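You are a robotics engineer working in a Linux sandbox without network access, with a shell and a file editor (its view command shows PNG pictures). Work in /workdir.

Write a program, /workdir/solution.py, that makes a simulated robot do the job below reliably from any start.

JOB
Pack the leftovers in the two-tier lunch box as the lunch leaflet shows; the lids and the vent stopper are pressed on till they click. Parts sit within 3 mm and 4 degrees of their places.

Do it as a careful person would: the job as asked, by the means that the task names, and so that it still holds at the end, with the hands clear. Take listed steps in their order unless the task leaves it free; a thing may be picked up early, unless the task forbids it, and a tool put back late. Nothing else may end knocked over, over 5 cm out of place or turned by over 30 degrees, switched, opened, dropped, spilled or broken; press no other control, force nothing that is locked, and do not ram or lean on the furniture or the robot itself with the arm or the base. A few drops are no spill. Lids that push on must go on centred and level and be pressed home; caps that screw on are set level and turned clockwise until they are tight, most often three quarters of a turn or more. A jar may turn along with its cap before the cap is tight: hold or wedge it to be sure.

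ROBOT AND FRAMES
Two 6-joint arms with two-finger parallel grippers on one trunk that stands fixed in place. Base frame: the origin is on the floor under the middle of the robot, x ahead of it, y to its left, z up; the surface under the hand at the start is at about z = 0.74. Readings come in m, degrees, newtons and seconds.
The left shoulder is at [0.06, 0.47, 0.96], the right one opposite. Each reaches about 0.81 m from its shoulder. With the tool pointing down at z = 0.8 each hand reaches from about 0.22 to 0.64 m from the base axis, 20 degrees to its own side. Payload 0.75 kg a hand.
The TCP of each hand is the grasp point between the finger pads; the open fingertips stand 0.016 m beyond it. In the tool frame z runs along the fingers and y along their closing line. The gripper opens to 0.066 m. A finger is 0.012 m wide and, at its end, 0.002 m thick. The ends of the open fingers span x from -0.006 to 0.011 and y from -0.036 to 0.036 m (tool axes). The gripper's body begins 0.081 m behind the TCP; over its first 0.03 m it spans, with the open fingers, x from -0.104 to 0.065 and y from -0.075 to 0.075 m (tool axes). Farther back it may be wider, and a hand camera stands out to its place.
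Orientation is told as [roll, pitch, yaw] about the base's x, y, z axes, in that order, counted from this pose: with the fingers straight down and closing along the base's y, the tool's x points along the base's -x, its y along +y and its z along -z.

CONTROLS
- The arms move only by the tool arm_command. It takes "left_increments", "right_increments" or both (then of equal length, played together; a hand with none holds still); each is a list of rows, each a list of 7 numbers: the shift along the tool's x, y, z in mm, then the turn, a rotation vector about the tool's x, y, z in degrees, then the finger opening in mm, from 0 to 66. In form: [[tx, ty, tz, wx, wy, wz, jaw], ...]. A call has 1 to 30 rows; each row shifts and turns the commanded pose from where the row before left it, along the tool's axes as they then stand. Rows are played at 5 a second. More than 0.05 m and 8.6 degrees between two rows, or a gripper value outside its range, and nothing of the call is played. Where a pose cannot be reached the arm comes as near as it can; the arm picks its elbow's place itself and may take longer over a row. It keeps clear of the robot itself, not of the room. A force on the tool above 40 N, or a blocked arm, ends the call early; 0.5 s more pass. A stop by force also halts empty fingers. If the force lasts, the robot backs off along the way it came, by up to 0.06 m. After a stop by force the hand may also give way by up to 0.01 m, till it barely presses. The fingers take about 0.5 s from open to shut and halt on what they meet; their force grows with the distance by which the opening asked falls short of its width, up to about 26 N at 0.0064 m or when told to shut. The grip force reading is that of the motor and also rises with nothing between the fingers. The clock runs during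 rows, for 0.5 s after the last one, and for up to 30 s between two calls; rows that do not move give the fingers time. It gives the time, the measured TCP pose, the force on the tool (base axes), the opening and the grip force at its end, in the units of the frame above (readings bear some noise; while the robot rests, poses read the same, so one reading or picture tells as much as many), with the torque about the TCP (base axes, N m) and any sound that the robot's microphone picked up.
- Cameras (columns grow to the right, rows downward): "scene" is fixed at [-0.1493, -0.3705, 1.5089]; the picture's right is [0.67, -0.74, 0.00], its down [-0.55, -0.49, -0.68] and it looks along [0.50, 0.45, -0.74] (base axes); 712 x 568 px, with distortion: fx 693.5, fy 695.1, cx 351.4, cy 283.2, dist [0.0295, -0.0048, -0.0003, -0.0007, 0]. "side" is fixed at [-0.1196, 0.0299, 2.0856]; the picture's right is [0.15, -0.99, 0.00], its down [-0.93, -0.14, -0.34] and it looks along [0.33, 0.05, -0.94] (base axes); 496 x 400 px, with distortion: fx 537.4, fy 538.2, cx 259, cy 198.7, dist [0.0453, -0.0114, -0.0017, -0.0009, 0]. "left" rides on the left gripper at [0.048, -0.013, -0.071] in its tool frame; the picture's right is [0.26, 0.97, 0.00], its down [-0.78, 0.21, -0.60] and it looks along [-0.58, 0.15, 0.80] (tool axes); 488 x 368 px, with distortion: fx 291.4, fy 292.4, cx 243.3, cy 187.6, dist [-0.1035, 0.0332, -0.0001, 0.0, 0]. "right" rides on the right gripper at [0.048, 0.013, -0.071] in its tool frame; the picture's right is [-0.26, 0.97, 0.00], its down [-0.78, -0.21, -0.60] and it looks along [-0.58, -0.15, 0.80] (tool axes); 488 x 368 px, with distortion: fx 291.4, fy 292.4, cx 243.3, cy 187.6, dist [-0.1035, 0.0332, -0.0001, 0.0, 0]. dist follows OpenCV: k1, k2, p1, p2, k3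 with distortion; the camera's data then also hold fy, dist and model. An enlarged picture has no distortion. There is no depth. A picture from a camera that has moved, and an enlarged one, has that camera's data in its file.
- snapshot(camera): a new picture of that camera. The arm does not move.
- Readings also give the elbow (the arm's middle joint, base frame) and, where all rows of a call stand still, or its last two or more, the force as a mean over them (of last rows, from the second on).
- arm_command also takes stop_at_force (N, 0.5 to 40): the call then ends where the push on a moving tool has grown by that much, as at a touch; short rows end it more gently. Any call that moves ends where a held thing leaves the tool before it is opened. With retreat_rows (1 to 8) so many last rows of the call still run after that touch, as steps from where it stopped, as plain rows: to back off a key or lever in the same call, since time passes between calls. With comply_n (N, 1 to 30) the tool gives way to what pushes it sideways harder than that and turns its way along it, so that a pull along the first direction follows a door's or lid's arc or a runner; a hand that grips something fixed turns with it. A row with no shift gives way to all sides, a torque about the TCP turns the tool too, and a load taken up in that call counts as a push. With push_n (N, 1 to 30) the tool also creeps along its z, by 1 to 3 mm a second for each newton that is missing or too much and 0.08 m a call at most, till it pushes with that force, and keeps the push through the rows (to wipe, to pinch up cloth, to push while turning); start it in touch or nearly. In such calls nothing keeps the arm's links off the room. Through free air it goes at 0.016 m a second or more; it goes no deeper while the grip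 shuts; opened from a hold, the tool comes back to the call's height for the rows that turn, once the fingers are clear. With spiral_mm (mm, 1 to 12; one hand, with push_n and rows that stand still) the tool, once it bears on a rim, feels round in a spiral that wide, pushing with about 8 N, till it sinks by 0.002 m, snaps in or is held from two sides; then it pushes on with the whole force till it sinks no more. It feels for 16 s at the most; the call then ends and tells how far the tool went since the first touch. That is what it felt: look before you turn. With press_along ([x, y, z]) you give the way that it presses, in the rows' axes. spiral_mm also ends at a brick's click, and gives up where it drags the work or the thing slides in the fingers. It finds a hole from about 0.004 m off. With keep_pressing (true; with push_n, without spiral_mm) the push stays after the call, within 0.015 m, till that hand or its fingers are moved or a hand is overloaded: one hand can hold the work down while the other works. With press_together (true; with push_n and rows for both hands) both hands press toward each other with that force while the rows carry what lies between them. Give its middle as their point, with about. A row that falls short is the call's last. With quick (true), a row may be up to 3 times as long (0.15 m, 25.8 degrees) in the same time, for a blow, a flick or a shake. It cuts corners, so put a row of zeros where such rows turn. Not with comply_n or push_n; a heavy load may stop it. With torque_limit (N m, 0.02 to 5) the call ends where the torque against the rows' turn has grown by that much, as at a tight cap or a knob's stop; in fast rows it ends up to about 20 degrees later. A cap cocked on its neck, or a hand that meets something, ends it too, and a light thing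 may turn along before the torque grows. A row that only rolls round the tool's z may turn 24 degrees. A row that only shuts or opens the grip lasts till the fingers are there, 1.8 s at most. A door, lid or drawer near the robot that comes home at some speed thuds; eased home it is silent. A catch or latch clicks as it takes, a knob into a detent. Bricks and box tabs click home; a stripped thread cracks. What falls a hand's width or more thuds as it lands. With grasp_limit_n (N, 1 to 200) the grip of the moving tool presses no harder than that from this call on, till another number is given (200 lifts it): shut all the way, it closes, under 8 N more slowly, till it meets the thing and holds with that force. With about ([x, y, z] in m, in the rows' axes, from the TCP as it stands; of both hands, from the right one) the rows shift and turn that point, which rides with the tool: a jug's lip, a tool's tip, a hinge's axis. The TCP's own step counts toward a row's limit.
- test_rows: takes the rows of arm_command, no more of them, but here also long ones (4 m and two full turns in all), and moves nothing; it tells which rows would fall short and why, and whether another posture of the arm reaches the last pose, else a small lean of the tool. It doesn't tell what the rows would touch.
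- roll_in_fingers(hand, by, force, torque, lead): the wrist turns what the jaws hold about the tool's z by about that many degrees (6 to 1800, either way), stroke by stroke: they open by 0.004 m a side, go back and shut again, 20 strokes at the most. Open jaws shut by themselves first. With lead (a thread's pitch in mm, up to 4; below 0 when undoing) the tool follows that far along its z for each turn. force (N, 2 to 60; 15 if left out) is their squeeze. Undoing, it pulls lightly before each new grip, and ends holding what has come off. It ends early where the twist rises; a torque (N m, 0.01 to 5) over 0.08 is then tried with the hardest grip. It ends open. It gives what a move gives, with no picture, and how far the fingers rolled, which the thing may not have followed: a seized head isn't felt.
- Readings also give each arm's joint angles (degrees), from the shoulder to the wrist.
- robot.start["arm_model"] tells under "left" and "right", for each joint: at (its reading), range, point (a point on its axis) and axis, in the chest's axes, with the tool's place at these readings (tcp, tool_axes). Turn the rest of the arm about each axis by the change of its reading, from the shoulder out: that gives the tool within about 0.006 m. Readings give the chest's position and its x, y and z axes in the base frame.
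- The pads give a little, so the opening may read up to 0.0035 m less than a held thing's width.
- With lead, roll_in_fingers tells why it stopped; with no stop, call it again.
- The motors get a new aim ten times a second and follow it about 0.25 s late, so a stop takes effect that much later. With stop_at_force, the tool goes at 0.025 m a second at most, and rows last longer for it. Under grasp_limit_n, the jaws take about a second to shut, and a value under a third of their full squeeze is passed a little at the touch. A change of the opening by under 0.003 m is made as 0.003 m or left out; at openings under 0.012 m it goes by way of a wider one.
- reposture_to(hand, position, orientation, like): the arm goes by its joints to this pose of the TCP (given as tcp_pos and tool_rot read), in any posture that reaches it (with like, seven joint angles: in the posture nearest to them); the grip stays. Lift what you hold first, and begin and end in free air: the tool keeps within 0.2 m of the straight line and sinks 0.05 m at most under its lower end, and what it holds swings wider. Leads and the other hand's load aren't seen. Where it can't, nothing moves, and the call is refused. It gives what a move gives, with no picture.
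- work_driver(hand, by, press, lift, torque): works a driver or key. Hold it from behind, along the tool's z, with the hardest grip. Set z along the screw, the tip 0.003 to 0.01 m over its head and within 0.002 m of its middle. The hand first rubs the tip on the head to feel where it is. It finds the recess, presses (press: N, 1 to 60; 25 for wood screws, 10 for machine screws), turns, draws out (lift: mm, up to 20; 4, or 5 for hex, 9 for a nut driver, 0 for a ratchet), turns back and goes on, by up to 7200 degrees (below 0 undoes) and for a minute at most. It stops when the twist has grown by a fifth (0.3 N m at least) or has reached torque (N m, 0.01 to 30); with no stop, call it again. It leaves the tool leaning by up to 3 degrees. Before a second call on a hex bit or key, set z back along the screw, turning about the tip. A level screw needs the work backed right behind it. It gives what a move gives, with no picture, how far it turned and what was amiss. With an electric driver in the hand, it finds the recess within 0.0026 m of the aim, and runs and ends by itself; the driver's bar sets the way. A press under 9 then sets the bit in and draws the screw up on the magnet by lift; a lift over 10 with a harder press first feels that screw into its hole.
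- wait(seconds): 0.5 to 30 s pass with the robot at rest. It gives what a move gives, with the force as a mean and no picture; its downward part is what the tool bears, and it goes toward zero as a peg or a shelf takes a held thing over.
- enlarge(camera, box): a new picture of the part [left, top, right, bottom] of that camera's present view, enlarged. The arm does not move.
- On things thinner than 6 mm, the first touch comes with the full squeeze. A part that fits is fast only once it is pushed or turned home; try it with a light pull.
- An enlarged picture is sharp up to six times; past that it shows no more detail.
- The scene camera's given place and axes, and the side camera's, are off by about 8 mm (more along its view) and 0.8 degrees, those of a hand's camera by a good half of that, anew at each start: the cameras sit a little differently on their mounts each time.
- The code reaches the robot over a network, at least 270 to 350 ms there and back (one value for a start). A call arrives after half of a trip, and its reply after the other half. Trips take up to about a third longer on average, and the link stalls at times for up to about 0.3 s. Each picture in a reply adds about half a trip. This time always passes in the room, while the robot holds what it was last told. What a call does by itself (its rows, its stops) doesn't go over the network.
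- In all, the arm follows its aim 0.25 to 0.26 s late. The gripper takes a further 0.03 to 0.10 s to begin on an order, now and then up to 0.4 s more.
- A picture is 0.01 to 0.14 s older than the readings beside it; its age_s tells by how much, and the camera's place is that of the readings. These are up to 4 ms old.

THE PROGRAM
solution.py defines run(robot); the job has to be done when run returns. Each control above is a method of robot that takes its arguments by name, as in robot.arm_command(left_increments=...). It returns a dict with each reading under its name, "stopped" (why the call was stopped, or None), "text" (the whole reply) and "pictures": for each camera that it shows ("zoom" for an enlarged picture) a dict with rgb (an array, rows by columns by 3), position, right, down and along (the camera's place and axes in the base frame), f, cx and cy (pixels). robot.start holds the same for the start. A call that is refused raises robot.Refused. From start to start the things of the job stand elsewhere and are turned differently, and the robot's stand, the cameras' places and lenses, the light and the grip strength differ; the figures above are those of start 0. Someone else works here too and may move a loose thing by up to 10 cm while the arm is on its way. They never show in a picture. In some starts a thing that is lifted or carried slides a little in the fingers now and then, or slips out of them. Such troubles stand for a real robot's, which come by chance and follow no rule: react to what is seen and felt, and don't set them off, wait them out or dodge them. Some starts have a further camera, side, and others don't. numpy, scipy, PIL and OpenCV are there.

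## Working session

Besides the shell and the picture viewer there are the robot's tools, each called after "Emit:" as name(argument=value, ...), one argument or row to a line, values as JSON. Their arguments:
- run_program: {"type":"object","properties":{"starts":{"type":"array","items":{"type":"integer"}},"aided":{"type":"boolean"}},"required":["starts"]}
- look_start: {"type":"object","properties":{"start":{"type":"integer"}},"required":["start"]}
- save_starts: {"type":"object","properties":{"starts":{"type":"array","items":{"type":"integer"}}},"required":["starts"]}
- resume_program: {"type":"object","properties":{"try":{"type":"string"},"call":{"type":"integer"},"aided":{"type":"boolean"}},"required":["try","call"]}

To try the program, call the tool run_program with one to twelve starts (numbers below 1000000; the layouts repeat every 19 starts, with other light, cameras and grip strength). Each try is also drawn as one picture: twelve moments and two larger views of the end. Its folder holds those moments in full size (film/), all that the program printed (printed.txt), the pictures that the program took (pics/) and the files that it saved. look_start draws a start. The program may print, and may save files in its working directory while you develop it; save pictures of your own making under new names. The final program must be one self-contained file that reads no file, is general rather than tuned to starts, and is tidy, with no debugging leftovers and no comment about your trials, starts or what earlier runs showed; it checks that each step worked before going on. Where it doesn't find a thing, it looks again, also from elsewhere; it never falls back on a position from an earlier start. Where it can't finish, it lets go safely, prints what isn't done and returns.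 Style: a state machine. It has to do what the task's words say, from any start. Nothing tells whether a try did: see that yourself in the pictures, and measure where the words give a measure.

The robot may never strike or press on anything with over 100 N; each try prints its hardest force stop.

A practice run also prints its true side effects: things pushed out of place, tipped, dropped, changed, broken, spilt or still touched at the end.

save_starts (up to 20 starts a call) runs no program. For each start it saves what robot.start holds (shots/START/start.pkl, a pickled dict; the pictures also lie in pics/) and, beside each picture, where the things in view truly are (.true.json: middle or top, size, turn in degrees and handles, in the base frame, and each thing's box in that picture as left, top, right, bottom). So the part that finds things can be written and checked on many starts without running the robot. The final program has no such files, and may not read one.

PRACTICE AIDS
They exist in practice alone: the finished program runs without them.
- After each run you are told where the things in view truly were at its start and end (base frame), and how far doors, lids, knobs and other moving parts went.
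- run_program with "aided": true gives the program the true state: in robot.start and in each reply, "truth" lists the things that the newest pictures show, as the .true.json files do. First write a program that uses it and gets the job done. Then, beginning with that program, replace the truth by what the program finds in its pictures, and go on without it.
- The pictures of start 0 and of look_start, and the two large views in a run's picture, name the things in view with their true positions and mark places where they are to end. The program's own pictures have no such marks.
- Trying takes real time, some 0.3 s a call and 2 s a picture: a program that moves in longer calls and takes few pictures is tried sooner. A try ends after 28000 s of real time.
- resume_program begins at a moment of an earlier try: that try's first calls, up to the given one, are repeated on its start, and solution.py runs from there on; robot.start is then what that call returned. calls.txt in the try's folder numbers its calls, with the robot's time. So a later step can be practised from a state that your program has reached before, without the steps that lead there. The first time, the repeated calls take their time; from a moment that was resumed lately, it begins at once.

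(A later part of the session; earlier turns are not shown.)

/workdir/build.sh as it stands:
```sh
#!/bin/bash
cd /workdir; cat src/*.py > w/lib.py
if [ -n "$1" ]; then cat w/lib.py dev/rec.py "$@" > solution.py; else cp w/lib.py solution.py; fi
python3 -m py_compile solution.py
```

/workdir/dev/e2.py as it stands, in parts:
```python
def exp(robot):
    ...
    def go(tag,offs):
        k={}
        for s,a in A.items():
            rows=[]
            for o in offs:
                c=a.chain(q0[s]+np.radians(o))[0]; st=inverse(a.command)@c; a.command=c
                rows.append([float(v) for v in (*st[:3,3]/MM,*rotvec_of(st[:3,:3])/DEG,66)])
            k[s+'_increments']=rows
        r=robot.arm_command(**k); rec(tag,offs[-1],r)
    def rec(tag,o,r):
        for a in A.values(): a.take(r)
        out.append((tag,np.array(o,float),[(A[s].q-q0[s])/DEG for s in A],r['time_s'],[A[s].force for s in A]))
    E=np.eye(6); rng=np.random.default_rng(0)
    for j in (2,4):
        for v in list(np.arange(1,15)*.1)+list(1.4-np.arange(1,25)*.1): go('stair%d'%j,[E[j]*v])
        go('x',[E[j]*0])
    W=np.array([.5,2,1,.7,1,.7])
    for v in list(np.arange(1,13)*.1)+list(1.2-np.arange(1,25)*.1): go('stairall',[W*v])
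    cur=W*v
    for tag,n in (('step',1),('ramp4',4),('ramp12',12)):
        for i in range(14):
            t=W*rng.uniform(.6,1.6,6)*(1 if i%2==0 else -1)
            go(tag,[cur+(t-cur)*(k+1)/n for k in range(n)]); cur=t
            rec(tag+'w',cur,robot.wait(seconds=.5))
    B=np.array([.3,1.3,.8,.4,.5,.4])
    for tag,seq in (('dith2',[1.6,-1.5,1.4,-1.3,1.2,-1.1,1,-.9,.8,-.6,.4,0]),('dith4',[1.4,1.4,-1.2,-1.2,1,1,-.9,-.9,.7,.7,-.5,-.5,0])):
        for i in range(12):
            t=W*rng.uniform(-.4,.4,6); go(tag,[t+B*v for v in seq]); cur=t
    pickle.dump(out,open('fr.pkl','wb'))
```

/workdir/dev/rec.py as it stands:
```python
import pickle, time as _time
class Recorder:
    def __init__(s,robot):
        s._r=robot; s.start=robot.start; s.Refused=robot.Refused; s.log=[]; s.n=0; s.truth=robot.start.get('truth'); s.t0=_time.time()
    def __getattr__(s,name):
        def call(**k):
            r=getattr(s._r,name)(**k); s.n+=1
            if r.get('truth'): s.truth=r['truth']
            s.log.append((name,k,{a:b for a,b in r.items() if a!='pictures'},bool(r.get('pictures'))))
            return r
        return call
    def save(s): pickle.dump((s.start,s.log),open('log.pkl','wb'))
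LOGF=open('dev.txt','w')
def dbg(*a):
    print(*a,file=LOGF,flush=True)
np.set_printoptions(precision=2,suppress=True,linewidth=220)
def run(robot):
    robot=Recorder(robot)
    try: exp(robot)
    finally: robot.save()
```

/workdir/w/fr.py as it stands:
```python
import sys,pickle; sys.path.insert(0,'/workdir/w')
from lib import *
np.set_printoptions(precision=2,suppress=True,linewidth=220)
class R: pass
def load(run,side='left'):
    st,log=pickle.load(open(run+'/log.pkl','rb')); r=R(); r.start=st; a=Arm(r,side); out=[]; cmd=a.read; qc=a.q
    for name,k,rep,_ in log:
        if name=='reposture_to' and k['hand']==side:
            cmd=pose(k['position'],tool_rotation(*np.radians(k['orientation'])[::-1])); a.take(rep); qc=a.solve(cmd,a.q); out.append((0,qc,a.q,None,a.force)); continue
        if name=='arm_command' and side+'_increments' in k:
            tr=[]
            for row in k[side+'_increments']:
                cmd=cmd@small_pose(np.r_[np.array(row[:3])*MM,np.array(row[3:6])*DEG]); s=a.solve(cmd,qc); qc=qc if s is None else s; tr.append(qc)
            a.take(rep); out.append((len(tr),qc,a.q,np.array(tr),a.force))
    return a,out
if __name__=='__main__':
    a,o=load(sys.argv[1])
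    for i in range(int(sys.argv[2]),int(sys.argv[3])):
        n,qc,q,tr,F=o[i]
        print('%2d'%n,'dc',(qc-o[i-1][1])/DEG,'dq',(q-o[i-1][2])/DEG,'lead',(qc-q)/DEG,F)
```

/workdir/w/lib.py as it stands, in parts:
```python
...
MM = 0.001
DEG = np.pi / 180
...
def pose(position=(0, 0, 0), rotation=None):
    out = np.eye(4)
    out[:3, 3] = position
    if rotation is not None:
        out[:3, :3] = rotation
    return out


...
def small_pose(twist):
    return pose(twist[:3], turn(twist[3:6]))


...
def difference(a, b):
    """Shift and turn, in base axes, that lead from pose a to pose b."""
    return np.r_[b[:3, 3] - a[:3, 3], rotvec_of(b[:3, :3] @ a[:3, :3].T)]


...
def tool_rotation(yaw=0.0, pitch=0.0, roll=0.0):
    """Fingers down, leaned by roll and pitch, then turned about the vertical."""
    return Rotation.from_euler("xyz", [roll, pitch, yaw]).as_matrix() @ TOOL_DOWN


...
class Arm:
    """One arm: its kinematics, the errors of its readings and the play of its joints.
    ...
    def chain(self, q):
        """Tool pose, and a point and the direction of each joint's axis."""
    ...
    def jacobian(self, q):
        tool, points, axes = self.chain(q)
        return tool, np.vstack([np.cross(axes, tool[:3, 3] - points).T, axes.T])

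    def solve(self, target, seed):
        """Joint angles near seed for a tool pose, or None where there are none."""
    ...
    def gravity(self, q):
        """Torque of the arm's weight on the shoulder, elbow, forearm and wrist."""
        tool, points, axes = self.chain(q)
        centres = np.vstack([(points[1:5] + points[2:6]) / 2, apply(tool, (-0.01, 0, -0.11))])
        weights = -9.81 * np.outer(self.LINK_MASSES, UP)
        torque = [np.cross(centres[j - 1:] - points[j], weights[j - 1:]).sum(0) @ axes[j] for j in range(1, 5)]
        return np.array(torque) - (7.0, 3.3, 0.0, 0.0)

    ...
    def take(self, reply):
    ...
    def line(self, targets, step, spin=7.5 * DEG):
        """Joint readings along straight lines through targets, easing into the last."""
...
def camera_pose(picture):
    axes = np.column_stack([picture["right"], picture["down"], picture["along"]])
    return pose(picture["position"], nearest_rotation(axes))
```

Emit:
run_program(
  starts=[0,5],
  aided=true,
)

```text
start 0: the program crashed; ended at 121 s after 117 calls; force stops 0; side effects: none; picture: runs/010_start0/film.png
truly, at the start (base frame, m): lower lunch box tier middle [0.365, 0.129, 0.767], turned -92.0 degrees; upper lunch box tier middle [0.426, 0.37, 0.771], turned -90.0 degrees; divider middle [0.27, 0.513, 0.762], turned -90.0 degrees; leftover chicken piece middle [0.233, -0.055, 0.755], turned -95.0 degrees; leftover spinach clump middle [0.306, -0.038, 0.752], turned -90.0 degrees; rice ball middle [0.306, -0.172, 0.76], turned -90.0 degrees; sauce pot middle [0.384, -0.038, 0.757], turned -90.0 degrees; fluted cup middle [0.463, -0.04, 0.755], turned -90.0 degrees; small plum middle [0.446, -0.179, 0.759], turned 1.0 degrees; divider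 middle [0.426, 0.513, 0.762], turned -90.0 degrees; leftover chicken piece middle [0.233, -0.16, 0.755], turned -85.0 degrees; leftover spinach clump middle [0.306, -0.106, 0.752], turned -10.0 degrees; rice ball middle [0.294, -0.26, 0.76], turned 44.0 degrees; sauce pot middle [0.384, -0.106, 0.757], turned -90.0 degrees; fluted cup middle [0.565, -0.13, 0.751], turned -6.0 degrees; small plum middle [0.463, -0.246, 0.759], turned -90.0 degrees
truly, at the end (base frame, m): lower lunch box tier middle [0.365, 0.129, 0.767], turned -92.0 degrees; upper lunch box tier middle [0.426, 0.37, 0.771], turned -90.0 degrees; divider middle [0.27, 0.513, 0.762], turned -90.0 degrees; leftover chicken piece middle [0.233, -0.055, 0.755], turned -95.0 degrees; leftover spinach clump middle [0.306, -0.038, 0.752], turned -90.0 degrees; rice ball middle [0.306, -0.172, 0.76], turned -90.0 degrees; sauce pot middle [0.384, -0.038, 0.757], turned -90.0 degrees; fluted cup middle [0.463, -0.04, 0.755], turned -90.0 degrees; small plum middle [0.446, -0.179, 0.759], turned 1.0 degrees; divider middle [0.426, 0.513, 0.762], turned -90.0 degrees; leftover chicken piece middle [0.233, -0.16, 0.755], turned -85.0 degrees; leftover spinach clump middle [0.306, -0.106, 0.752], turned -10.0 degrees; rice ball middle [0.294, -0.26, 0.76], turned 44.0 degrees; sauce pot middle [0.384, -0.106, 0.757], turned -90.0 degrees; fluted cup middle [0.565, -0.13, 0.751], turned -6.0 degrees; small plum middle [0.463, -0.246, 0.759], turned -90.0 degrees
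Traceback (most recent call last):
  File "solution.py", line 305, in run
    try: exp(robot)
         ~~~^^^^^^^
  File "solution.py", line 336, in exp
    go(tag,[cur+(t-cur)*(k+1)/n for k in range(n)]); cur=t
    ~~^^^^^^^^^^^^^^^^^^^^^^^^^^^^^^^^^^^^^^^^^^^^^
  File "solution.py", line 322, in go
    r=robot.arm_command(**k); rec(tag,offs[-1],r)
  File "solution.py", line 293, in call
    r=getattr(s._r,name)(**k); s.n+=1
Refused: row 1 steps farther than a row can; nothing moved

start 5: the program crashed; ended at 120 s after 117 calls; force stops 0; side effects: none; picture: runs/010_start5/film.png
truly, at the start (base frame, m): lower lunch box tier middle [0.397, 0.121, 0.767], turned -88.0 degrees; upper lunch box tier middle [0.426, 0.37, 0.771], turned -90.0 degrees; divider middle [0.27, 0.513, 0.762], turned -90.0 degrees; leftover chicken piece middle [0.233, -0.055, 0.755], turned -95.0 degrees; leftover spinach clump middle [0.306, -0.038, 0.752], turned -90.0 degrees; rice ball middle [0.306, -0.172, 0.76], turned -90.0 degrees; sauce pot middle [0.384, -0.038, 0.757], turned -90.0 degrees; fluted cup middle [0.551, -0.162, 0.751], turned 101.0 degrees; small plum middle [0.463, -0.184, 0.759], turned -90.0 degrees; divider middle [0.426, 0.513, 0.762], turned -90.0 degrees; leftover chicken piece middle [0.233, -0.16, 0.755], turned -85.0 degrees; leftover spinach clump middle [0.324, -0.091, 0.752], turned -70.0 degrees; rice ball middle [0.289, -0.249, 0.76], turned 131.0 degrees; sauce pot middle [0.451, -0.026, 0.757], turned 40.0 degrees; fluted cup middle [0.463, -0.114, 0.755], turned -90.0 degrees; small plum middle [0.463, -0.246, 0.759], turned -90.0 degrees
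truly, at the end (base frame, m): lower lunch box tier middle [0.397, 0.121, 0.767], turned -88.0 degrees; upper lunch box tier middle [0.426, 0.37, 0.771], turned -90.0 degrees; divider middle [0.27, 0.513, 0.762], turned -90.0 degrees; leftover chicken piece middle [0.233, -0.055, 0.755], turned -95.0 degrees; leftover spinach clump middle [0.306, -0.038, 0.752], turned -90.0 degrees; rice ball middle [0.306, -0.172, 0.76], turned -90.0 degrees; sauce pot middle [0.384, -0.038, 0.757], turned -90.0 degrees; fluted cup middle [0.551, -0.162, 0.751], turned 101.0 degrees; small plum middle [0.463, -0.184, 0.759], turned -90.0 degrees; divider middle [0.426, 0.513, 0.762], turned -90.0 degrees; leftover chicken piece middle [0.233, -0.16, 0.755], turned -85.0 degrees; leftover spinach clump middle [0.324, -0.091, 0.752], turned -70.0 degrees; rice ball middle [0.289, -0.249, 0.76], turned 131.0 degrees; sauce pot middle [0.451, -0.026, 0.757], turned 40.0 degrees; fluted cup middle [0.463, -0.114, 0.755], turned -90.0 degrees; small plum middle [0.463, -0.246, 0.759], turned -90.0 degrees
Traceback (most recent call last):
  File "solution.py", line 305, in run
    try: exp(robot)
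         ~~~^^^^^^^
  File "solution.py", line 336, in exp
    go(tag,[cur+(t-cur)*(k+1)/n for k in range(n)]); cur=t
    ~~^^^^^^^^^^^^^^^^^^^^^^^^^^^^^^^^^^^^^^^^^^^^^
  File "solution.py", line 322, in go
    r=robot.arm_command(**k); rec(tag,offs[-1],r)
  File "solution.py", line 293, in call
    r=getattr(s._r,name)(**k); s.n+=1
Refused: row 1 steps farther than a row can; nothing moved
```

```bash
cd /workdir && cat > w/fr2.py <<'E'
from fr import *
import matplotlib; matplotlib.use('Agg'); import matplotlib.pyplot as plt
fig,ax=plt.subplots(2,4,figsize=(18,9)); ax=ax.ravel()
for run in ('runs/010_start0','runs/010_start5'):
  for side in('left','right'):
    a,o=load(run,side); c=np.array([x[1] for x in o]); q=np.array([x[2] for x in o]); q=(q-c[0])/DEG; c=(c-c[0])/DEG
    ax[6].plot(c[:39,2],q[:39,2],'.-'); ax[7].plot(c[39:78,4],q[39:78,4],'.-')
    for j in range(6): ax[j].plot(c[78:,j],q[78:,j],'.-'); ax[j].grid(True)
plt.tight_layout(); plt.savefig('w/a.png',dpi=80)
E
cd w && python3 -c "import matplotlib; print(matplotlib.__version__)"; cd /workdir; PYTHONPATH=w python3 w/fr2.py
```

```text
Traceback (most recent call last):
  File "<string>", line 1, in <module>
    import matplotlib; print(matplotlib.__version__)
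    ^^^^^^^^^^^^^^^^^
ModuleNotFoundError: No module named 'matplotlib'
Traceback (most recent call last):
  File "/workdir/w/fr2.py", line 1, in <module>
    from fr import *
  File "/workdir/w/fr.py", line 2, in <module>
    from lib import *
  File "/workdir/w/lib.py", line 2, in <module>
    import cv2
ModuleNotFoundError: No module named 'cv2'
```

```bash
cd /workdir && cat > w/plot.py <<'E'
import cv2, numpy as np
COL=[(200,0,0),(0,140,0),(0,0,220),(0,150,200),(180,0,180),(150,150,0),(0,0,0),(120,120,120),(255,120,80),(80,200,120),(120,80,255),(40,90,140),(200,200,0)]
def panel(series,w=420,h=360,title='',lines=True,lim=None,r=2,names=None):
    im=np.full((h,w,3),255,np.uint8); al=np.vstack([np.c_[x,y] for x,y in series if len(x)]); lo,hi=(al.min(0),al.max(0)) if lim is None else map(np.array,lim); sp=(hi-lo)*1.08+1e-9; lo=lo-(sp-(hi-lo))/2
    P=lambda x,y:np.c_[(np.asarray(x)-lo[0])/sp[0]*w,h-(np.asarray(y)-lo[1])/sp[1]*h].astype(int)
    for ax in(0,1):
        st=10**np.floor(np.log10(sp[ax]/4)); st*=[1,2,5][np.searchsorted([2,5],sp[ax]/4/st)]
        for v in np.arange(np.ceil(lo[ax]/st),(lo[ax]+sp[ax])/st)*st:
            p=P([v],[v])[0]
            if ax==0: cv2.line(im,(p[0],0),(p[0],h),(225,)*3); cv2.putText(im,'%g'%round(v,6),(p[0],h-3),0,.35,(0,0,0))
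            else: cv2.line(im,(0,p[1]),(w,p[1]),(225,)*3); cv2.putText(im,'%g'%round(v,6),(1,p[1]),0,.35,(0,0,0))
    for k,(x,y) in enumerate(series):
        p=P(x,y); c=COL[k%len(COL)]
        if lines: cv2.polylines(im,[p.reshape(-1,1,2).astype(np.int32)],False,c,1,cv2.LINE_AA)
        for a in p: cv2.circle(im,tuple(int(v) for v in a),r,c,-1)
        if names: cv2.putText(im,names[k],(w-70,14+12*k),0,.4,c)
    cv2.putText(im,title,(40,14),0,.5,(0,0,0)); cv2.rectangle(im,(0,0),(w-1,h-1),(0,0,0)); return im
def grid(ims,cols,out='/workdir/w/a.png'):
    ims=list(ims); h=max(i.shape[0] for i in ims); w=max(i.shape[1] for i in ims); M=np.zeros((-(-len(ims)//cols)*h,cols*w,3),np.uint8)
    for k,i in enumerate(ims): M[k//cols*h:k//cols*h+i.shape[0],k%cols*w:k%cols*w+i.shape[1]]=i
    cv2.imwrite(out,M)
E
cat > w/fr2.py <<'E'
from fr import *
from plot import *
S=[[] for _ in range(8)]
for run in ('runs/010_start0','runs/010_start5'):
  for side in('left','right'):
    a,o=load(run,side); c=np.array([x[1] for x in o]); q=np.array([x[2] for x in o]); q=(q-c[0])/DEG; c=(c-c[0])/DEG
    S[6].append((c[:39,2],q[:39,2])); S[7].append((c[39:78,4],q[39:78,4]))
    for j in range(6): S[j].append((c[78:,j],q[78:,j]))
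grid([panel(s,title=str(i)) for i,s in enumerate(S)],4)
E
python3 w/fr2.py
sed -i 's/for o in offs:/for o in ([offs[0]] if len(offs)==1 else offs):/; s/W=np.array(\[.5,2,1,.7,1,.7\])/W=np.array([.5,1.6,1,.7,1,.7])/' dev/e2.py
```

```text
(no output)
```

View /workdir/w/a.png

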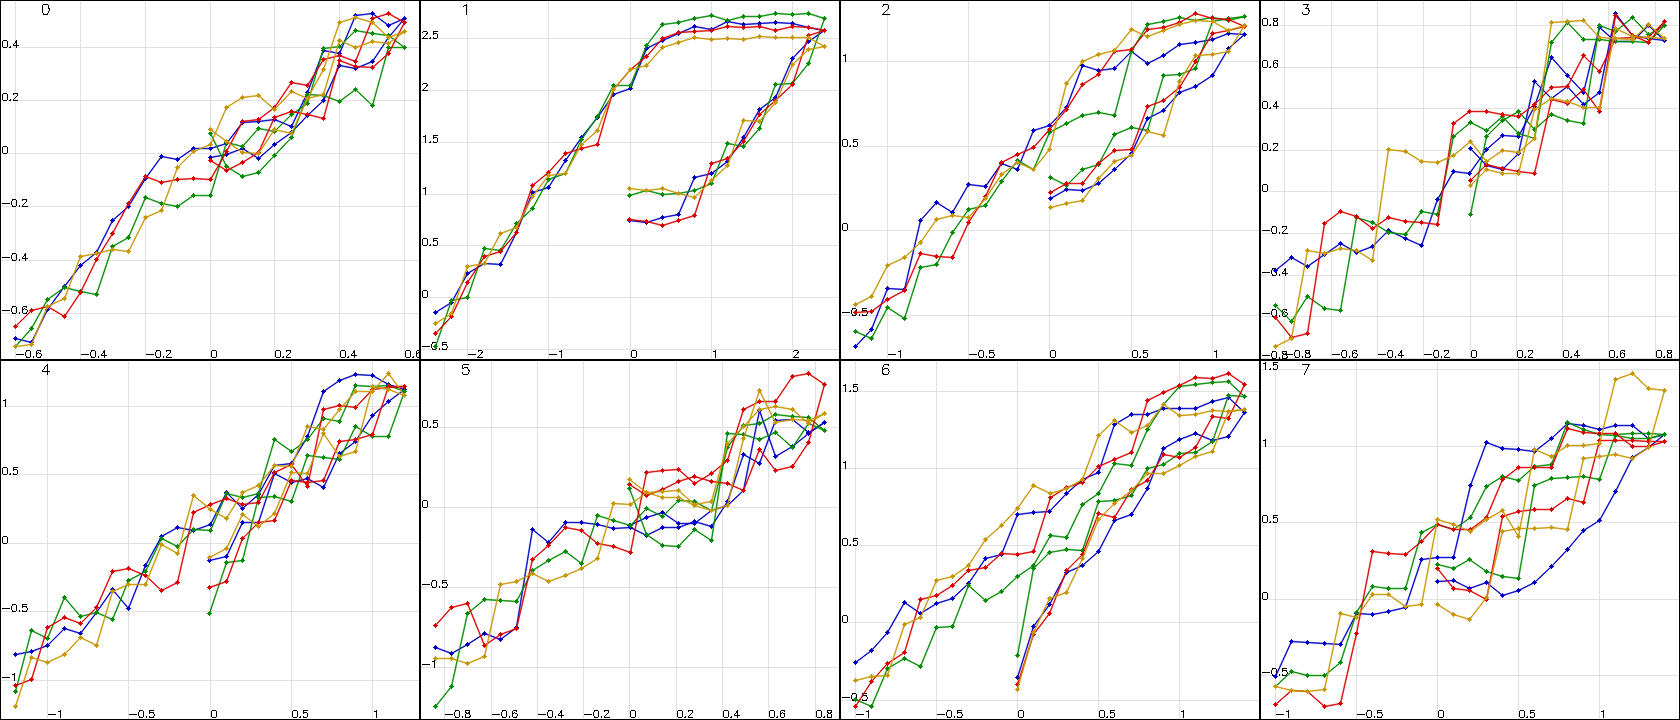

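```bash
cd /workdir && cat > w/fr3.py <<'E'
from fr import *
import json,glob
run='runs/010_start0'
st,log=pickle.load(open(run+'/log.pkl','rb')); r=R(); r.start=st; a=Arm(r,'left')
for name,k,rep,_ in log[40:64]:
    a.take(rep); qr=np.radians(rep['left_joint angles'])[a.JOINTS]; d=difference(a.chain(qr)[0],a.read)
    print(rep['left_joint angles'],rep['left_tcp_pos'],rep['left_tool_rot'],'q-qr',(a.q-qr)/DEG,d[:3]*1e3)
run='runs/008_start4'
st,log=pickle.load(open(run+'/log.pkl','rb')); r=R(); r.start=st; a=Arm(r,'left')
for i,(name,k,rep,p) in enumerate(log[:30]):
    if 'left_tcp_pos' in rep: a.take(rep)
    if p and k['camera']=='left':
        j=json.load(open(run+'/pics/%03d_zoom.json'%(i+1))); d=difference(a.read@a.mount,camera_pose(j)); print(d[:3]*1e3,d[3:]/DEG)
print(j); print(st['arm_model']['left'])
E
python3 w/fr3.py | sed 's/  */ /g'
```

```text
[41.9, 14.4, 0.0, 100.9, 0.0, 63.6, 41.9] [0.3634, 0.1976, 0.9082] [-0.8, -0.9, 0.1] q-qr [ 0.01 -0.04 -0.03 0.03 -0. 0.04] [ 0.07 -0.24 0.43]
[41.9, 14.4, 0.0, 101.1, 0.1, 63.6, 41.9] [0.3622, 0.1984, 0.9068] [-0.6, -0.7, 0.1] q-qr [ 0.04 -0.01 0.01 -0.09 0.01 0.09] [-0.07 0.03 -0.01]
[41.9, 14.4, 0.0, 101.2, 0.1, 63.6, 41.9] [0.362, 0.1985, 0.9066] [-0.6, -0.7, 0.1] q-qr [ 0.05 -0.03 -0.02 -0.09 -0.05 0.1 ] [ 0.16 -0.25 0.27]
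[41.9, 14.4, 0.0, 101.2, 0.1, 63.6, 41.9] [0.3617, 0.1986, 0.9064] [-0.6, -0.6, 0.1] q-qr [ 0.04 -0.01 0.01 -0.01 -0.01 0.05] [-0.14 -0.15 0.07]
[41.9, 14.4, 0.0, 101.3, 0.1, 63.6, 41.9] [0.3615, 0.199, 0.9061] [-0.6, -0.6, 0.1] q-qr [ 0.01 -0.06 0.04 -0.01 -0.09 0.03] [ 0.08 -0.14 0.24]
[41.9, 14.4, 0.0, 101.3, 0.1, 63.6, 42.0] [0.3613, 0.1991, 0.9059] [-0.5, -0.6, 0.1] q-qr [ 0.06 -0.04 0.05 -0.1 -0.06 0.01] [-0.12 -0.04 0.04]
[42.0, 14.4, 0.0, 101.3, 0.1, 63.6, 42.0] [0.361, 0.1993, 0.9058] [-0.5, -0.5, 0.1] q-qr [-0.07 -0.05 0.09 -0.02 -0.01 -0.05] [ 0.06 0.69 -0.06]
[42.0, 14.4, 0.0, 101.3, 0.1, 63.8, 42.0] [0.3605, 0.1998, 0.9057] [-0.4, -0.4, 0.1] q-qr [-0.07 -0.08 0.15 -0.03 -0.1 -0.05] [ 0.08 0.72 -0.15]
[42.0, 14.4, 0.0, 101.4, 0.1, 63.9, 42.0] [0.3601, 0.2001, 0.9055] [-0.3, -0.3, 0.1] q-qr [-0.06 -0.06 0.07 -0.04 -0.1 -0.03] [0.36 0.4 0.13]
[42.0, 14.4, 0.0, 101.4, 0.1, 64.0, 42.0] [0.3596, 0.2002, 0.9054] [-0.2, -0.2, 0.1] q-qr [-0.02 -0.05 0.06 -0.05 -0.07 0.01] [0.12 0.27 0.03]
[42.0, 14.4, 0.0, 101.4, 0.1, 64.0, 42.0] [0.3594, 0.2003, 0.9053] [-0.2, -0.1, 0.0] q-qr [-0.04 -0.03 0.06 0.03 -0.01 -0.14] [-0.08 0.37 -0.07]
[42.0, 14.4, 0.0, 101.5, 0.1, 64.1, 42.0] [0.3589, 0.2005, 0.9051] [0.0, 0.0, 0.0] q-qr [ 0.02 0.02 -0.08 -0.06 0.09 -0.04] [ 0.11 -0.05 0.2 ]
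[42.0, 14.4, 0.0, 101.5, 0.1, 64.4, 42.0] [0.3579, 0.2013, 0.9049] [0.2, 0.2, 0.0] q-qr [ 0.04 -0.01 0.02 -0.08 0.01 -0.01] [-0.11 0.05 -0. ]
[42.0, 14.4, 0.0, 101.5, 0.1, 64.6, 42.0] [0.3576, 0.2016, 0.9049] [0.2, 0.3, 0.0] q-qr [ 0. -0.04 0.06 -0. -0.13 -0.08] [ 0.11 -0.11 -0.01]
[42.0, 14.4, 0.0, 101.5, 0.1, 64.6, 42.0] [0.3575, 0.2015, 0.9049] [0.3, 0.3, 0.0] q-qr [ 0.06 -0. 0. -0.09 -0.04 0.01] [ 0.01 -0.21 -0.01]
[42.0, 14.4, 0.0, 101.5, 0.1, 64.6, 42.0] [0.3574, 0.2015, 0.9048] [0.3, 0.3, 0.0] q-qr [ 0.07 -0. 0.03 -0.09 -0.07 0.02] [-0.09 -0.21 -0.11]
[42.0, 14.4, 0.0, 101.5, 0.1, 64.6, 42.0] [0.3573, 0.2016, 0.9048] [0.3, 0.4, 0.0] q-qr [ 0.04 0.02 -0. -0.01 0.02 -0.05] [-0.19 -0.11 -0.11]
[42.0, 14.4, 0.0, 101.5, 0.1, 64.6, 42.0] [0.3573, 0.2016, 0.9048] [0.3, 0.4, 0.0] q-qr [ 0.04 0.02 -0. -0.01 0.02 -0.05] [-0.19 -0.11 -0.11]
[42.0, 14.4, 0.0, 101.5, 0.1, 64.6, 42.0] [0.3572, 0.2016, 0.9047] [0.3, 0.4, 0.0] q-qr [ 0.05 0.01 0.03 -0.01 -0.01 -0.04] [-0.29 -0.11 -0.21]
[42.0, 14.4, 0.0, 101.5, 0.1, 64.6, 42.0] [0.3573, 0.2016, 0.9048] [0.3, 0.4, 0.0] q-qr [ 0.04 0.02 -0. -0.01 0.02 -0.05] [-0.19 -0.11 -0.11]
[42.0, 14.4, 0.0, 101.5, 0.1, 64.6, 42.0] [0.3572, 0.2015, 0.9049] [0.3, 0.4, 0.0] q-qr [ 0.06 0.01 -0.01 -0.01 0.03 -0.03] [-0.29 -0.21 -0.01]
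[42.0, 14.4, 0.0, 101.4, 0.1, 64.5, 42.0] [0.3575, 0.201, 0.9051] [0.2, 0.3, 0.0] q-qr [ 0.08 0. 0.06 -0. 0.03 -0.01] [-0.68 -0.09 -0.27]
[42.0, 14.4, 0.0, 101.4, 0.1, 64.5, 42.0] [0.3575, 0.201, 0.9051] [0.1, 0.3, 0.0] q-qr [ 0.04 -0.04 0.12 0.08 -0.05 -0.08] [-0.68 -0.09 -0.27]
[42.0, 14.4, 0.0, 101.4, 0.2, 64.5, 41.9] [0.3576, 0.2009, 0.9051] [0.1, 0.3, 0.0] q-qr [ 0.04 -0.02 0.08 -0.02 -0.04 0.02] [-0.37 0.04 -0.27]
[-0. 0.03 -0.02] [ 0.08 0.04 -0.1 ]Traceback (most recent call last):
  File "/workdir/w/fr3.py", line 13, in <module>
    j=json.load(open(run+'/pics/%03d_zoom.json'%(i+1))); d=difference(a.read@a.mount,camera_pose(j)); print(d[:3]*1e3,d[3:]/DEG)
                ~~~~^^^^^^^^^^^^^^^^^^^^^^^^^^^^^^^^^^
FileNotFoundError: [Errno 2] No such file or directory: 'runs/008_start4/pics/007_zoom.json'
```

```bash
cd /workdir && python3 - <<'E'
s=open('dev/e2.py').read()
a=s.index("    for j in (2,4):"); b=s.index("    W=np.array")
s=s[:a]+s[b:]
a=s.index("    for v in list(np.arange(1,13)"); b=s.index("    for tag,n in")
s=s[:a]+"    cur=np.zeros(6)\n"+s[b:]
s=s.replace("t=W*rng.uniform(.6,1.6,6)*(1 if i%2==0 else -1)","t=W*rng.uniform(.8,1.3,6)*(1 if i%2==0 else -1)*np.array([1,1,-1,1,1,1])").replace("(('step',1),('ramp4',4),('ramp12',12))","(('ramp2',2),('ramp5',5),('ramp15',15))")
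s=s.replace("B=np.array([.3,1.3,.8,.4,.5,.4])","B=np.array([.3,1.0,-.7,.4,.5,.4])")
s=s.replace("('dith4',","('dith2s',[1,-1,1,-1,1,-1,.9,-.9,.8,-.8,.7,-.7,.5,-.3,0]),('dith4',")
s=s.replace("go(tag,[t+B*v for v in seq]); cur=t","go(tag,[t]+[t+B*v for v in seq]); cur=t; rec(tag+'w',cur,robot.wait(seconds=.5))")
s=s.replace("[1.6,-1.5,","[1.5,-1.5,")
open('dev/e2.py','w').write(s)
E
./build.sh dev/e2.py; python3 -c "
import json; print(open('runs/008_start4/pics/005_zoom.json').read()[:900])"
```

```text
{"position": [0.2681, 0.0884, 1.0837], "right": [-0.2425, 0.9667, 0.0826], "down": [0.9324, 0.2085, 0.2953], "along": [0.2683, 0.1486, -0.9518], "f": 268.6, "cx": 243.2, "cy": 187.9, "age_s": 0.026}
```

Emit:
run_program(
  starts=[0,5],
)

```text
start 0: the program ran to its end; ended at 336 s after 158 calls; force stops 0; side effects: none; picture: runs/011_start0/film.png
truly, at the start (base frame, m): lower lunch box tier middle [0.365, 0.129, 0.767], turned -92.0 degrees; upper lunch box tier middle [0.426, 0.37, 0.771], turned -90.0 degrees; divider middle [0.27, 0.513, 0.762], turned -90.0 degrees; leftover chicken piece middle [0.233, -0.055, 0.755], turned -95.0 degrees; leftover spinach clump middle [0.306, -0.038, 0.752], turned -90.0 degrees; rice ball middle [0.306, -0.172, 0.76], turned -90.0 degrees; sauce pot middle [0.384, -0.038, 0.757], turned -90.0 degrees; fluted cup middle [0.463, -0.04, 0.755], turned -90.0 degrees; small plum middle [0.446, -0.179, 0.759], turned 1.0 degrees; divider middle [0.426, 0.513, 0.762], turned -90.0 degrees; leftover chicken piece middle [0.233, -0.16, 0.755], turned -85.0 degrees; leftover spinach clump middle [0.306, -0.106, 0.752], turned -10.0 degrees; rice ball middle [0.294, -0.26, 0.76], turned 44.0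 degrees; sauce pot middle [0.384, -0.106, 0.757], turned -90.0 degrees; fluted cup middle [0.565, -0.13, 0.751], turned -6.0 degrees; small plum middle [0.463, -0.246, 0.759], turned -90.0 degrees
truly, at the end (base frame, m): lower lunch box tier middle [0.365, 0.129, 0.767], turned -92.0 degrees; upper lunch box tier middle [0.426, 0.37, 0.771], turned -90.0 degrees; divider middle [0.27, 0.513, 0.762], turned -90.0 degrees; leftover chicken piece middle [0.233, -0.055, 0.755], turned -95.0 degrees; leftover spinach clump middle [0.306, -0.038, 0.752], turned -90.0 degrees; rice ball middle [0.306, -0.172, 0.76], turned -90.0 degrees; sauce pot middle [0.384, -0.038, 0.757], turned -90.0 degrees; fluted cup middle [0.463, -0.04, 0.755], turned -90.0 degrees; small plum middle [0.446, -0.179, 0.759], turned 1.0 degrees; divider middle [0.426, 0.513, 0.762], turned -90.0 degrees; leftover chicken piece middle [0.233, -0.16, 0.755], turned -85.0 degrees; leftover spinach clump middle [0.306, -0.106, 0.752], turned -10.0 degrees; rice ball middle [0.294, -0.26, 0.76], turned 44.0 degrees; sauce pot middle [0.384, -0.106, 0.757], turned -90.0 degrees; fluted cup middle [0.565, -0.13, 0.751], turned -6.0 degrees; small plum middle [0.463, -0.246, 0.759], turned -90.0 degrees

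start 5: the program ran to its end; ended at 335 s after 158 calls; force stops 0; side effects: none; picture: runs/011_start5/film.png
truly, at the start (base frame, m): lower lunch box tier middle [0.397, 0.121, 0.767], turned -88.0 degrees; upper lunch box tier middle [0.426, 0.37, 0.771], turned -90.0 degrees; divider middle [0.27, 0.513, 0.762], turned -90.0 degrees; leftover chicken piece middle [0.233, -0.055, 0.755], turned -95.0 degrees; leftover spinach clump middle [0.306, -0.038, 0.752], turned -90.0 degrees; rice ball middle [0.306, -0.172, 0.76], turned -90.0 degrees; sauce pot middle [0.384, -0.038, 0.757], turned -90.0 degrees; fluted cup middle [0.551, -0.162, 0.751], turned 101.0 degrees; small plum middle [0.463, -0.184, 0.759], turned -90.0 degrees; divider middle [0.426, 0.513, 0.762], turned -90.0 degrees; leftover chicken piece middle [0.233, -0.16, 0.755], turned -85.0 degrees; leftover spinach clump middle [0.324, -0.091, 0.752], turned -70.0 degrees; rice ball middle [0.289, -0.249, 0.76], turned 131.0 degrees; sauce pot middle [0.451, -0.026, 0.757], turned 40.0 degrees; fluted cup middle [0.463, -0.114, 0.755], turned -90.0 degrees; small plum middle [0.463, -0.246, 0.759], turned -90.0 degrees
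truly, at the end (base frame, m): lower lunch box tier middle [0.397, 0.121, 0.767], turned -88.0 degrees; upper lunch box tier middle [0.426, 0.37, 0.771], turned -90.0 degrees; divider middle [0.27, 0.513, 0.762], turned -90.0 degrees; leftover chicken piece middle [0.233, -0.055, 0.755], turned -95.0 degrees; leftover spinach clump middle [0.306, -0.038, 0.752], turned -90.0 degrees; rice ball middle [0.306, -0.172, 0.76], turned -90.0 degrees; sauce pot middle [0.384, -0.038, 0.757], turned -90.0 degrees; fluted cup middle [0.551, -0.162, 0.751], turned 101.0 degrees; small plum middle [0.463, -0.184, 0.759], turned -90.0 degrees; divider middle [0.426, 0.513, 0.762], turned -90.0 degrees; leftover chicken piece middle [0.233, -0.16, 0.755], turned -85.0 degrees; leftover spinach clump middle [0.324, -0.091, 0.752], turned -70.0 degrees; rice ball middle [0.289, -0.249, 0.76], turned 131.0 degrees; sauce pot middle [0.451, -0.026, 0.757], turned 40.0 degrees; fluted cup middle [0.463, -0.114, 0.755], turned -90.0 degrees; small plum middle [0.463, -0.246, 0.759], turned -90.0 degrees
```

```bash
cd /workdir && cat > w/fr4.py <<'E'
from fr import *
D={}
for run in ('runs/011_start0','runs/011_start5'):
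    out=pickle.load(open(run+'/fr.pkl','rb')); st,log=pickle.load(open(run+'/log.pkl','rb')); r=R(); r.start=st
    for k,s in enumerate(('left','right')):
        a=Arm(r,s); a.take(log[1][2]); Jm=a.jacobian(a.q)[1]
        for tag in dict.fromkeys(o[0] for o in out):
            L=np.array([o[1]-o[2][k] for o in out if o[0]==tag])[2:]
            if tag.startswith('ramp'): m=np.array([L[0::2].mean(0),L[1::2].mean(0)]); res=L-m[np.arange(len(L))%2]
            else: m=L.mean(0)[None]; res=L-m
            D.setdefault(tag,[]).append((m,res,(Jm[:3]@(res*DEG).T).T*1e3))
for tag,v in D.items():
    res=np.vstack([x[1] for x in v]); c=np.vstack([x[2] for x in v])
    print('%-8s sd'%tag,res.std(0),'mm',c.std(0),'mean',np.mean([x[0] for x in v],0).ravel())
for x in D['ramp5']+D['dith4']: print(x[0].ravel())
E
python3 w/fr4.py | sed 's/  */ /g'
```

```text
ramp2 sd [0.07 0.1 0.14 0.1 0.16 0.14] mm [0.32 0.32 0.28] mean [ 0.16 -0.06 -0.89 0.2 0.3 0.19 -0.16 -2.18 0.14 -0.17 -0.33 -0.21]
ramp2w sd [0.06 0.11 0.15 0.09 0.18 0.13] mm [0.34 0.34 0.31] mean [ 0.13 -0.15 -0.76 0.16 0.23 0.17 -0.13 -2.1 0.04 -0.12 -0.27 -0.18]
ramp5 sd [0.06 0.08 0.11 0.1 0.13 0.12] mm [0.33 0.3 0.33] mean [ 0.08 -0.07 -0.87 0.24 0.37 -0.02 -0.18 -2.25 0.22 -0.12 -0.36 -0.26]
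ramp5w sd [0.06 0.1 0.13 0.09 0.15 0.12] mm [0.37 0.28 0.36] mean [ 0.06 -0.13 -0.78 0.21 0.3 -0.03 -0.14 -2.16 0.11 -0.09 -0.28 -0.22]
ramp15 sd [0.11 0.11 0.23 0.13 0.23 0.25] mm [0.47 0.73 0.73] mean [ 0.17 -0.12 -1.08 0.05 0.44 0.32 0.04 -2.14 -0.22 -0.27 -0.09 0.18]
ramp15w sd [0.1 0.11 0.23 0.13 0.21 0.25] mm [0.47 0.75 0.73] mean [ 0.15 -0.17 -1. 0.06 0.4 0.31 0.05 -2.08 -0.28 -0.24 -0.04 0.16]
dith2 sd [0.06 0.23 0.09 0.07 0.09 0.11] mm [0.47 0.5 1.65] mean [ 0.02 -1.11 -0.79 -0.1 0.2 0.34]
dith2w sd [0.06 0.22 0.09 0.08 0.08 0.12] mm [0.42 0.48 1.59] mean [ 0.02 -1.1 -0.78 -0.11 0.21 0.34]
dith2s sd [0.05 0.3 0.09 0.07 0.1 0.1 ] mm [0.51 0.42 2.1 ] mean [ 0.08 -0.95 -0.81 -0.14 0.23 0.43]
dith2sw sd [0.05 0.29 0.09 0.07 0.1 0.1 ] mm [0.46 0.38 2.03] mean [ 0.08 -0.95 -0.81 -0.13 0.23 0.43]
dith4 sd [0.06 0.09 0.1 0.11 0.11 0.16] mm [0.36 0.34 0.57] mean [ 0.06 -1.07 -0.7 -0.07 0.25 0.38]
dith4w sd [0.06 0.09 0.1 0.1 0.11 0.15] mm [0.34 0.31 0.52] mean [ 0.06 -1.06 -0.7 -0.08 0.24 0.38]
[ 0.1 -0.07 -0.94 0.26 0.38 0.06 -0.22 -2.22 0.25 -0.1 -0.39 -0.29]
[ 0.05 0.01 -0.94 0.2 0.54 -0.1 -0.14 -2.28 0.21 -0.15 -0.41 -0.17]
[ 0.09 -0.11 -0.76 0.27 0.27 -0.06 -0.19 -2.2 0.17 -0.12 -0.34 -0.29]
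[ 0.09 -0.11 -0.85 0.21 0.28 0.02 -0.16 -2.28 0.25 -0.09 -0.3 -0.28]
[ 0.02 -0.98 -0.84 -0.06 0.28 0.37]
[ 0.06 -1.03 -0.73 -0.06 0.22 0.38]
[ 0.01 -1.07 -0.63 -0.05 0.22 0.29]
[ 0.14 -1.17 -0.62 -0.12 0.26 0.48]
```

```bash
cd /workdir && sed -n '3,4p;60,61p' runs/011_start0/calls.txt | cut -c1-420; cat > w/fr5.py <<'E'
from fr import *
for dec in (9,3,2,1):
    res={}
    for run in ('runs/011_start0','runs/011_start5'):
      st,log=pickle.load(open(run+'/log.pkl','rb')); out=pickle.load(open(run+'/fr.pkl','rb')); r=R(); r.start=st
      for side in('left','right'):
        a=Arm(r,side); L=[]
        for name,k,rep,_ in log:
            if name=='reposture_to' and k['hand']==side: cmd=pose(k['position'],tool_rotation(*np.radians(k['orientation'])[::-1]))
            if name=='arm_command':
                for row in np.round(k[side+'_increments'],dec): cmd=cmd@small_pose(np.r_[row[:3]*MM,row[3:6]*DEG])
                a.take(rep); L.append((a.solve(cmd,a.q)-a.q)/DEG)
        L=np.array(L)
        for nm,(i,j) in dict(r2=(2,14),r5=(16,28),r15=(30,42),d2=(44,54),d4=(68,78)).items(): res.setdefault(nm,[]).append(L[i:j].mean(0))
    print(dec); [print(' ',n,np.mean(v,0)) for n,v in res.items()]
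E
python3 w/fr5.py
```

```text
3 4.1 s arm_command
4 5.5 s wait
60 87.7 s wait
61 91.5 s arm_command
9
  r2 [-0.   -1.12 -0.37  0.02 -0.01 -0.01]
  r5 [-0.05 -1.16 -0.33  0.06  0.   -0.14]
  r15 [ 0.11 -1.13 -0.65 -0.11  0.18  0.25]
  d2 [ 0.02 -1.11 -0.79 -0.1   0.2   0.34]
  d4 [ 0.06 -1.07 -0.7  -0.07  0.25  0.38]
3
  r2 [-0.   -1.12 -0.37  0.02 -0.01 -0.01]
  r5 [-0.05 -1.16 -0.33  0.06  0.01 -0.14]
  r15 [ 0.11 -1.13 -0.65 -0.11  0.18  0.25]
  d2 [ 0.02 -1.11 -0.79 -0.11  0.2   0.34]
  d4 [ 0.06 -1.06 -0.71 -0.08  0.25  0.38]
2
  r2 [ 0.   -1.12 -0.36  0.01 -0.03 -0.  ]
  r5 [-0.04 -1.17 -0.32  0.06 -0.   -0.08]
  r15 [ 0.07 -1.09 -0.72 -0.03  0.27  0.09]
  d2 [-0.03 -1.04 -0.9   0.01  0.36 -0.02]
  d4 [-0.01 -1.02 -0.8   0.06  0.39  0.01]
1
  r2 [-0.01 -1.15 -0.31  0.03 -0.09 -0.05]
  r5 [-0.1  -0.84 -0.79  0.25  0.65 -0.78]
  r15 [-0.3  -1.15 -0.35  0.7  -0.   -1.07]
  d2 [-0.53 -1.09 -0.5   1.2   0.18 -0.51]
  d4 [-0.17 -1.04 -0.49  0.48  0.25  0.71]
```

```bash
cd /workdir
cat > w/fr6.py <<'E'
from fr import *
for run in ('runs/011_start0','runs/011_start5','runs/008_start4','runs/008_start9','runs/008_start18'):
    st,log=pickle.load(open(run+'/log.pkl','rb')); r=R(); r.start=st
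    for side in('left',):
        a=Arm(r,side); L=[];T=[];G=[]
        for name,k,rep,_ in log:
            if name=='reposture_to' and k['hand']==side: cmd=pose(k['position'],tool_rotation(*np.radians(k['orientation'])[::-1]))
            if name=='arm_command' and side+'_increments' in k:
                for row in np.array(k[side+"_increments"]): cmd=cmd@small_pose(np.r_[row[:3].round(1)*MM,row[3:6].round(2)*DEG])
                a.take(rep); qc=a.solve(cmd,a.q)
                if qc is None: continue
                L.append((qc-a.q)/DEG); T.append(a.jacobian(a.q)[1].T@np.r_[a.force,rep[side+'_moment']]); G.append(np.r_[0,a.gravity(a.q),0])
        L,T,G=map(np.array,(L,T,G)); o=[]
        for j in range(6):
            X=np.c_[T[:,j],np.ones(len(L)),G[:,j]]; c=np.linalg.lstsq(X,L[:,j],rcond=None)[0]; o.append(np.r_[c,(X@c-L[:,j]).std()])
        o=np.array(o); print(run,'deg/Nm',o[:,0],'centre',o[:,1],'grav',o[:,2],'res',o[:,3],'Tsd',T.std(0))
E
python3 w/fr6.py | sed 's/  */ /g'
```

```text
runs/011_start0 deg/Nm [-0.23 0.53 -0.21 -0.65 0.27 -2.33] centre [ 0.01 20.15 -0.12 0.23 0.02 0.03] grav [ 0. 15.23 1.51 -5.71 -0.12 0. ] res [0.12 0.4 0.17 0.15 0.17 0.17] Tsd [0.25 0.39 1.84 0.13 1. 0.03]
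runs/011_start5 deg/Nm [-0.2 0.08 -0.19 -0.09 0.23 -2.98] centre [ 0. 22.33 -0.23 0.94 -0.05 -0.01] grav [ 0. 16.82 0.69 -26.29 1.39 0. ] res [0.1 0.36 0.13 0.14 0.15 0.15] Tsd [0.21 0.34 1.56 0.12 0.88 0.03]
runs/008_start4 deg/Nm [-0.18 -0.48 -0.2 -0.03 0.1 -2.15] centre [ 0.02 -1.15 -0.39 0.02 0.01 0. ] grav [ 0. -0.01 -0.22 -0.85 -0.14 0. ] res [0.15 0.84 0.23 0.14 0.23 0.2 ] Tsd [0.25 0.69 1.52 0.11 0.92 0.02]
runs/008_start9 deg/Nm [-0.1 -0.62 -0.19 0.07 0.07 -2.27] centre [ 0. -1.24 -0.36 0. 0.04 -0.02] grav [ 0. -0.11 -0.06 -0.29 -1.19 0. ] res [0.12 0.9 0.23 0.13 0.22 0.25] Tsd [0.25 0.71 1.55 0.1 0.99 0.02]
runs/008_start18 deg/Nm [-0.19 -0.71 -0.19 -0.05 0.07 -1.39] centre [-0. -1.12 -0.41 0.05 0.01 0.01] grav [ 0. -0.05 -0.27 -1.07 -0.8 0. ] res [0.12 0.92 0.21 0.15 0.21 0.2 ] Tsd [0.25 0.76 1.51 0.11 0.98 0.02]
```

```bash
cd /workdir && cat > w/fr6.py <<'E'
from fr import *
C=np.array([0,-1.15,-.34,0,0,0])
for run in ('runs/011_start0','runs/008_start4','runs/008_start9','runs/008_start18'):
    st,log=pickle.load(open(run+'/log.pkl','rb')); r=R(); r.start=st
    for side in('left',):
        a=Arm(r,side); L=[];W=[];Js=[]
        for name,k,rep,_ in log:
            if name=='reposture_to' and k['hand']==side: cmd=pose(k['position'],tool_rotation(*np.radians(k['orientation'])[::-1]))
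            if name=='arm_command' and side+'_increments' in k:
                for row in np.array(k[side+"_increments"]): cmd=cmd@small_pose(np.r_[row[:3].round(1)*MM,row[3:6].round(2)*DEG])
                a.take(rep); qc=a.solve(cmd,a.q)
                if qc is None: continue
                L.append((qc-a.q)/DEG-C); W.append(np.r_[a.force,rep[side+'_moment']]); Js.append(a.jacobian(a.q)[1])
        L,W,Js=map(np.array,(L,W,Js))
        for nm,f in dict(pinv3=lambda J:np.linalg.pinv(J[:3].T),inv6=lambda J:np.linalg.inv(J.T)[:3],first3=lambda J:np.c_[np.linalg.inv(J[:3,:3].T),np.zeros((3,3))]).items():
            X=np.vstack([f(J)*l for J,l in zip(Js,L)]); y=W[:,:3].ravel(); c=np.linalg.lstsq(X,y,rcond=None)[0]; print(run,nm,c,(X@c-y).std().round(2),y.std().round(2),W[:,3:].std(0))
E
python3 w/fr6.py | sed 's/  */ /g'
```

```text
runs/011_start0 pinv3 [ -1.35 -0.69 -7.06 -0.85 -2.81 -1556.32] 1.32 3.38 [0.1 0.14 0.03]
runs/011_start0 inv6 [-1.15 -1.04 -1.56 20.3 -0.09 0.12] 1.24 3.38 [0.1 0.14 0.03]
runs/011_start0 first3 [-1. 0.22 -3.76 0. 0. 0. ] 1.49 3.38 [0.1 0.14 0.03]
runs/008_start4 pinv3 [ -0.67 -1.06 -4.78 -0.24 -2.36 -3550.94] 1.68 3.07 [0.09 0.09 0.03]
runs/008_start4 inv6 [-0.5 -1. -1.55 -2. 0.94 0.14] 1.43 3.07 [0.09 0.09 0.03]
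runs/008_start4 first3 [-0.36 -0.77 -1.99 0. 0. 0. ] 1.83 3.07 [0.09 0.09 0.03]
runs/008_start9 pinv3 [ -0.73 -1.06 -4.97 -0.53 -2.32 -636.96] 1.76 3.25 [0.1 0.1 0.03]
runs/008_start9 inv6 [-0.46 -0.99 -1.4 0.95 0.49 0. ] 1.51 3.25 [0.1 0.1 0.03]
runs/008_start9 first3 [-0.43 -0.83 -1.99 0. 0. 0. ] 1.87 3.25 [0.1 0.1 0.03]
runs/008_start18 pinv3 [ -0.74 -1.03 -5. -0.76 -2.02 1093.59] 1.81 3.27 [0.12 0.12 0.03]
runs/008_start18 inv6 [-0.75 -0.99 -1.35 0.74 0.07 0.19] 1.54 3.27 [0.12 0.12 0.03]
runs/008_start18 first3 [-0.65 -0.82 -2.06 0. 0. 0. ] 1.89 3.27 [0.12 0.12 0.03]
```

```bash
cd /workdir && cat > w/fr5.py <<'E'
from fr import *
D={}
for run in ('runs/011_start0','runs/011_start5'):
  st,log=pickle.load(open(run+'/log.pkl','rb')); r=R(); r.start=st
  for side in('left','right'):
    a=Arm(r,side); L=[]
    for name,k,rep,_ in log:
        if name=='reposture_to' and k['hand']==side: cmd=pose(k['position'],tool_rotation(*np.radians(k['orientation'])[::-1]))
        if name=='arm_command':
            for row in np.array(k[side+"_increments"]): cmd=cmd@small_pose(np.r_[row[:3].round(1)*MM,row[3:6].round(2)*DEG])
            a.take(rep); L.append((a.solve(cmd,a.q)-a.q)/DEG)
    L=np.array(L); Jm=a.jacobian(a.q)[1]
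    for nm,(i,j) in dict(r2=(2,14),r5=(16,28),r15=(30,42),d2=(44,54),d4=(68,78)).items():
        l=L[i:j]; m=np.array([l[0::2].mean(0),l[1::2].mean(0)]); res=l-m[np.arange(len(l))%2]; D.setdefault(nm,[]).append((m,res,(Jm[:3]@(res*DEG).T).T*1e3))
for tag,v in D.items():
    res=np.vstack([x[1] for x in v]); c=np.vstack([x[2] for x in v]); m=np.mean([x[0] for x in v],0)
    print('%-8s sd'%tag,res.std(0),'mm',c.std(0),'centre',m.mean(0),'half',(m[0]-m[1])/2)
E
python3 w/fr5.py | sed 's/  */ /g'
```

```text
r2 sd [0.07 0.1 0.14 0.1 0.16 0.14] mm [0.31 0.33 0.28] centre [-0. -1.13 -0.34 0.02 -0.05 -0.01] half [ 0.16 1.06 -0.52 0.19 0.32 0.2 ]
r5 sd [0.06 0.08 0.1 0.1 0.12 0.11] mm [0.26 0.29 0.31] centre [-0.02 -1.14 -0.34 0.06 -0.01 -0.05] half [ 0.13 1.09 -0.54 0.18 0.36 0.11]
r15 sd [0.07 0.09 0.12 0.12 0.16 0.17] mm [0.33 0.33 0.35] centre [ 0.02 -1.17 -0.32 -0.03 -0.05 0.03] half [ 0.08 1.03 -0.47 0.15 0.28 0.1 ]
d2 sd [0.05 0.16 0.07 0.06 0.09 0.1 ] mm [0.46 0.33 1.11] centre [-0.02 -1.2 -0.33 0.01 -0.06 -0. ] half [ 0. -0.17 -0.01 -0.01 0.01 -0.01]
d4 sd [0.06 0.07 0.09 0.1 0.1 0.15] mm [0.35 0.29 0.51] centre [ 0.01 -1.12 -0.35 0.06 0.05 0.02] half [ 0.01 -0.03 0.01 0. 0. 0.01]
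```

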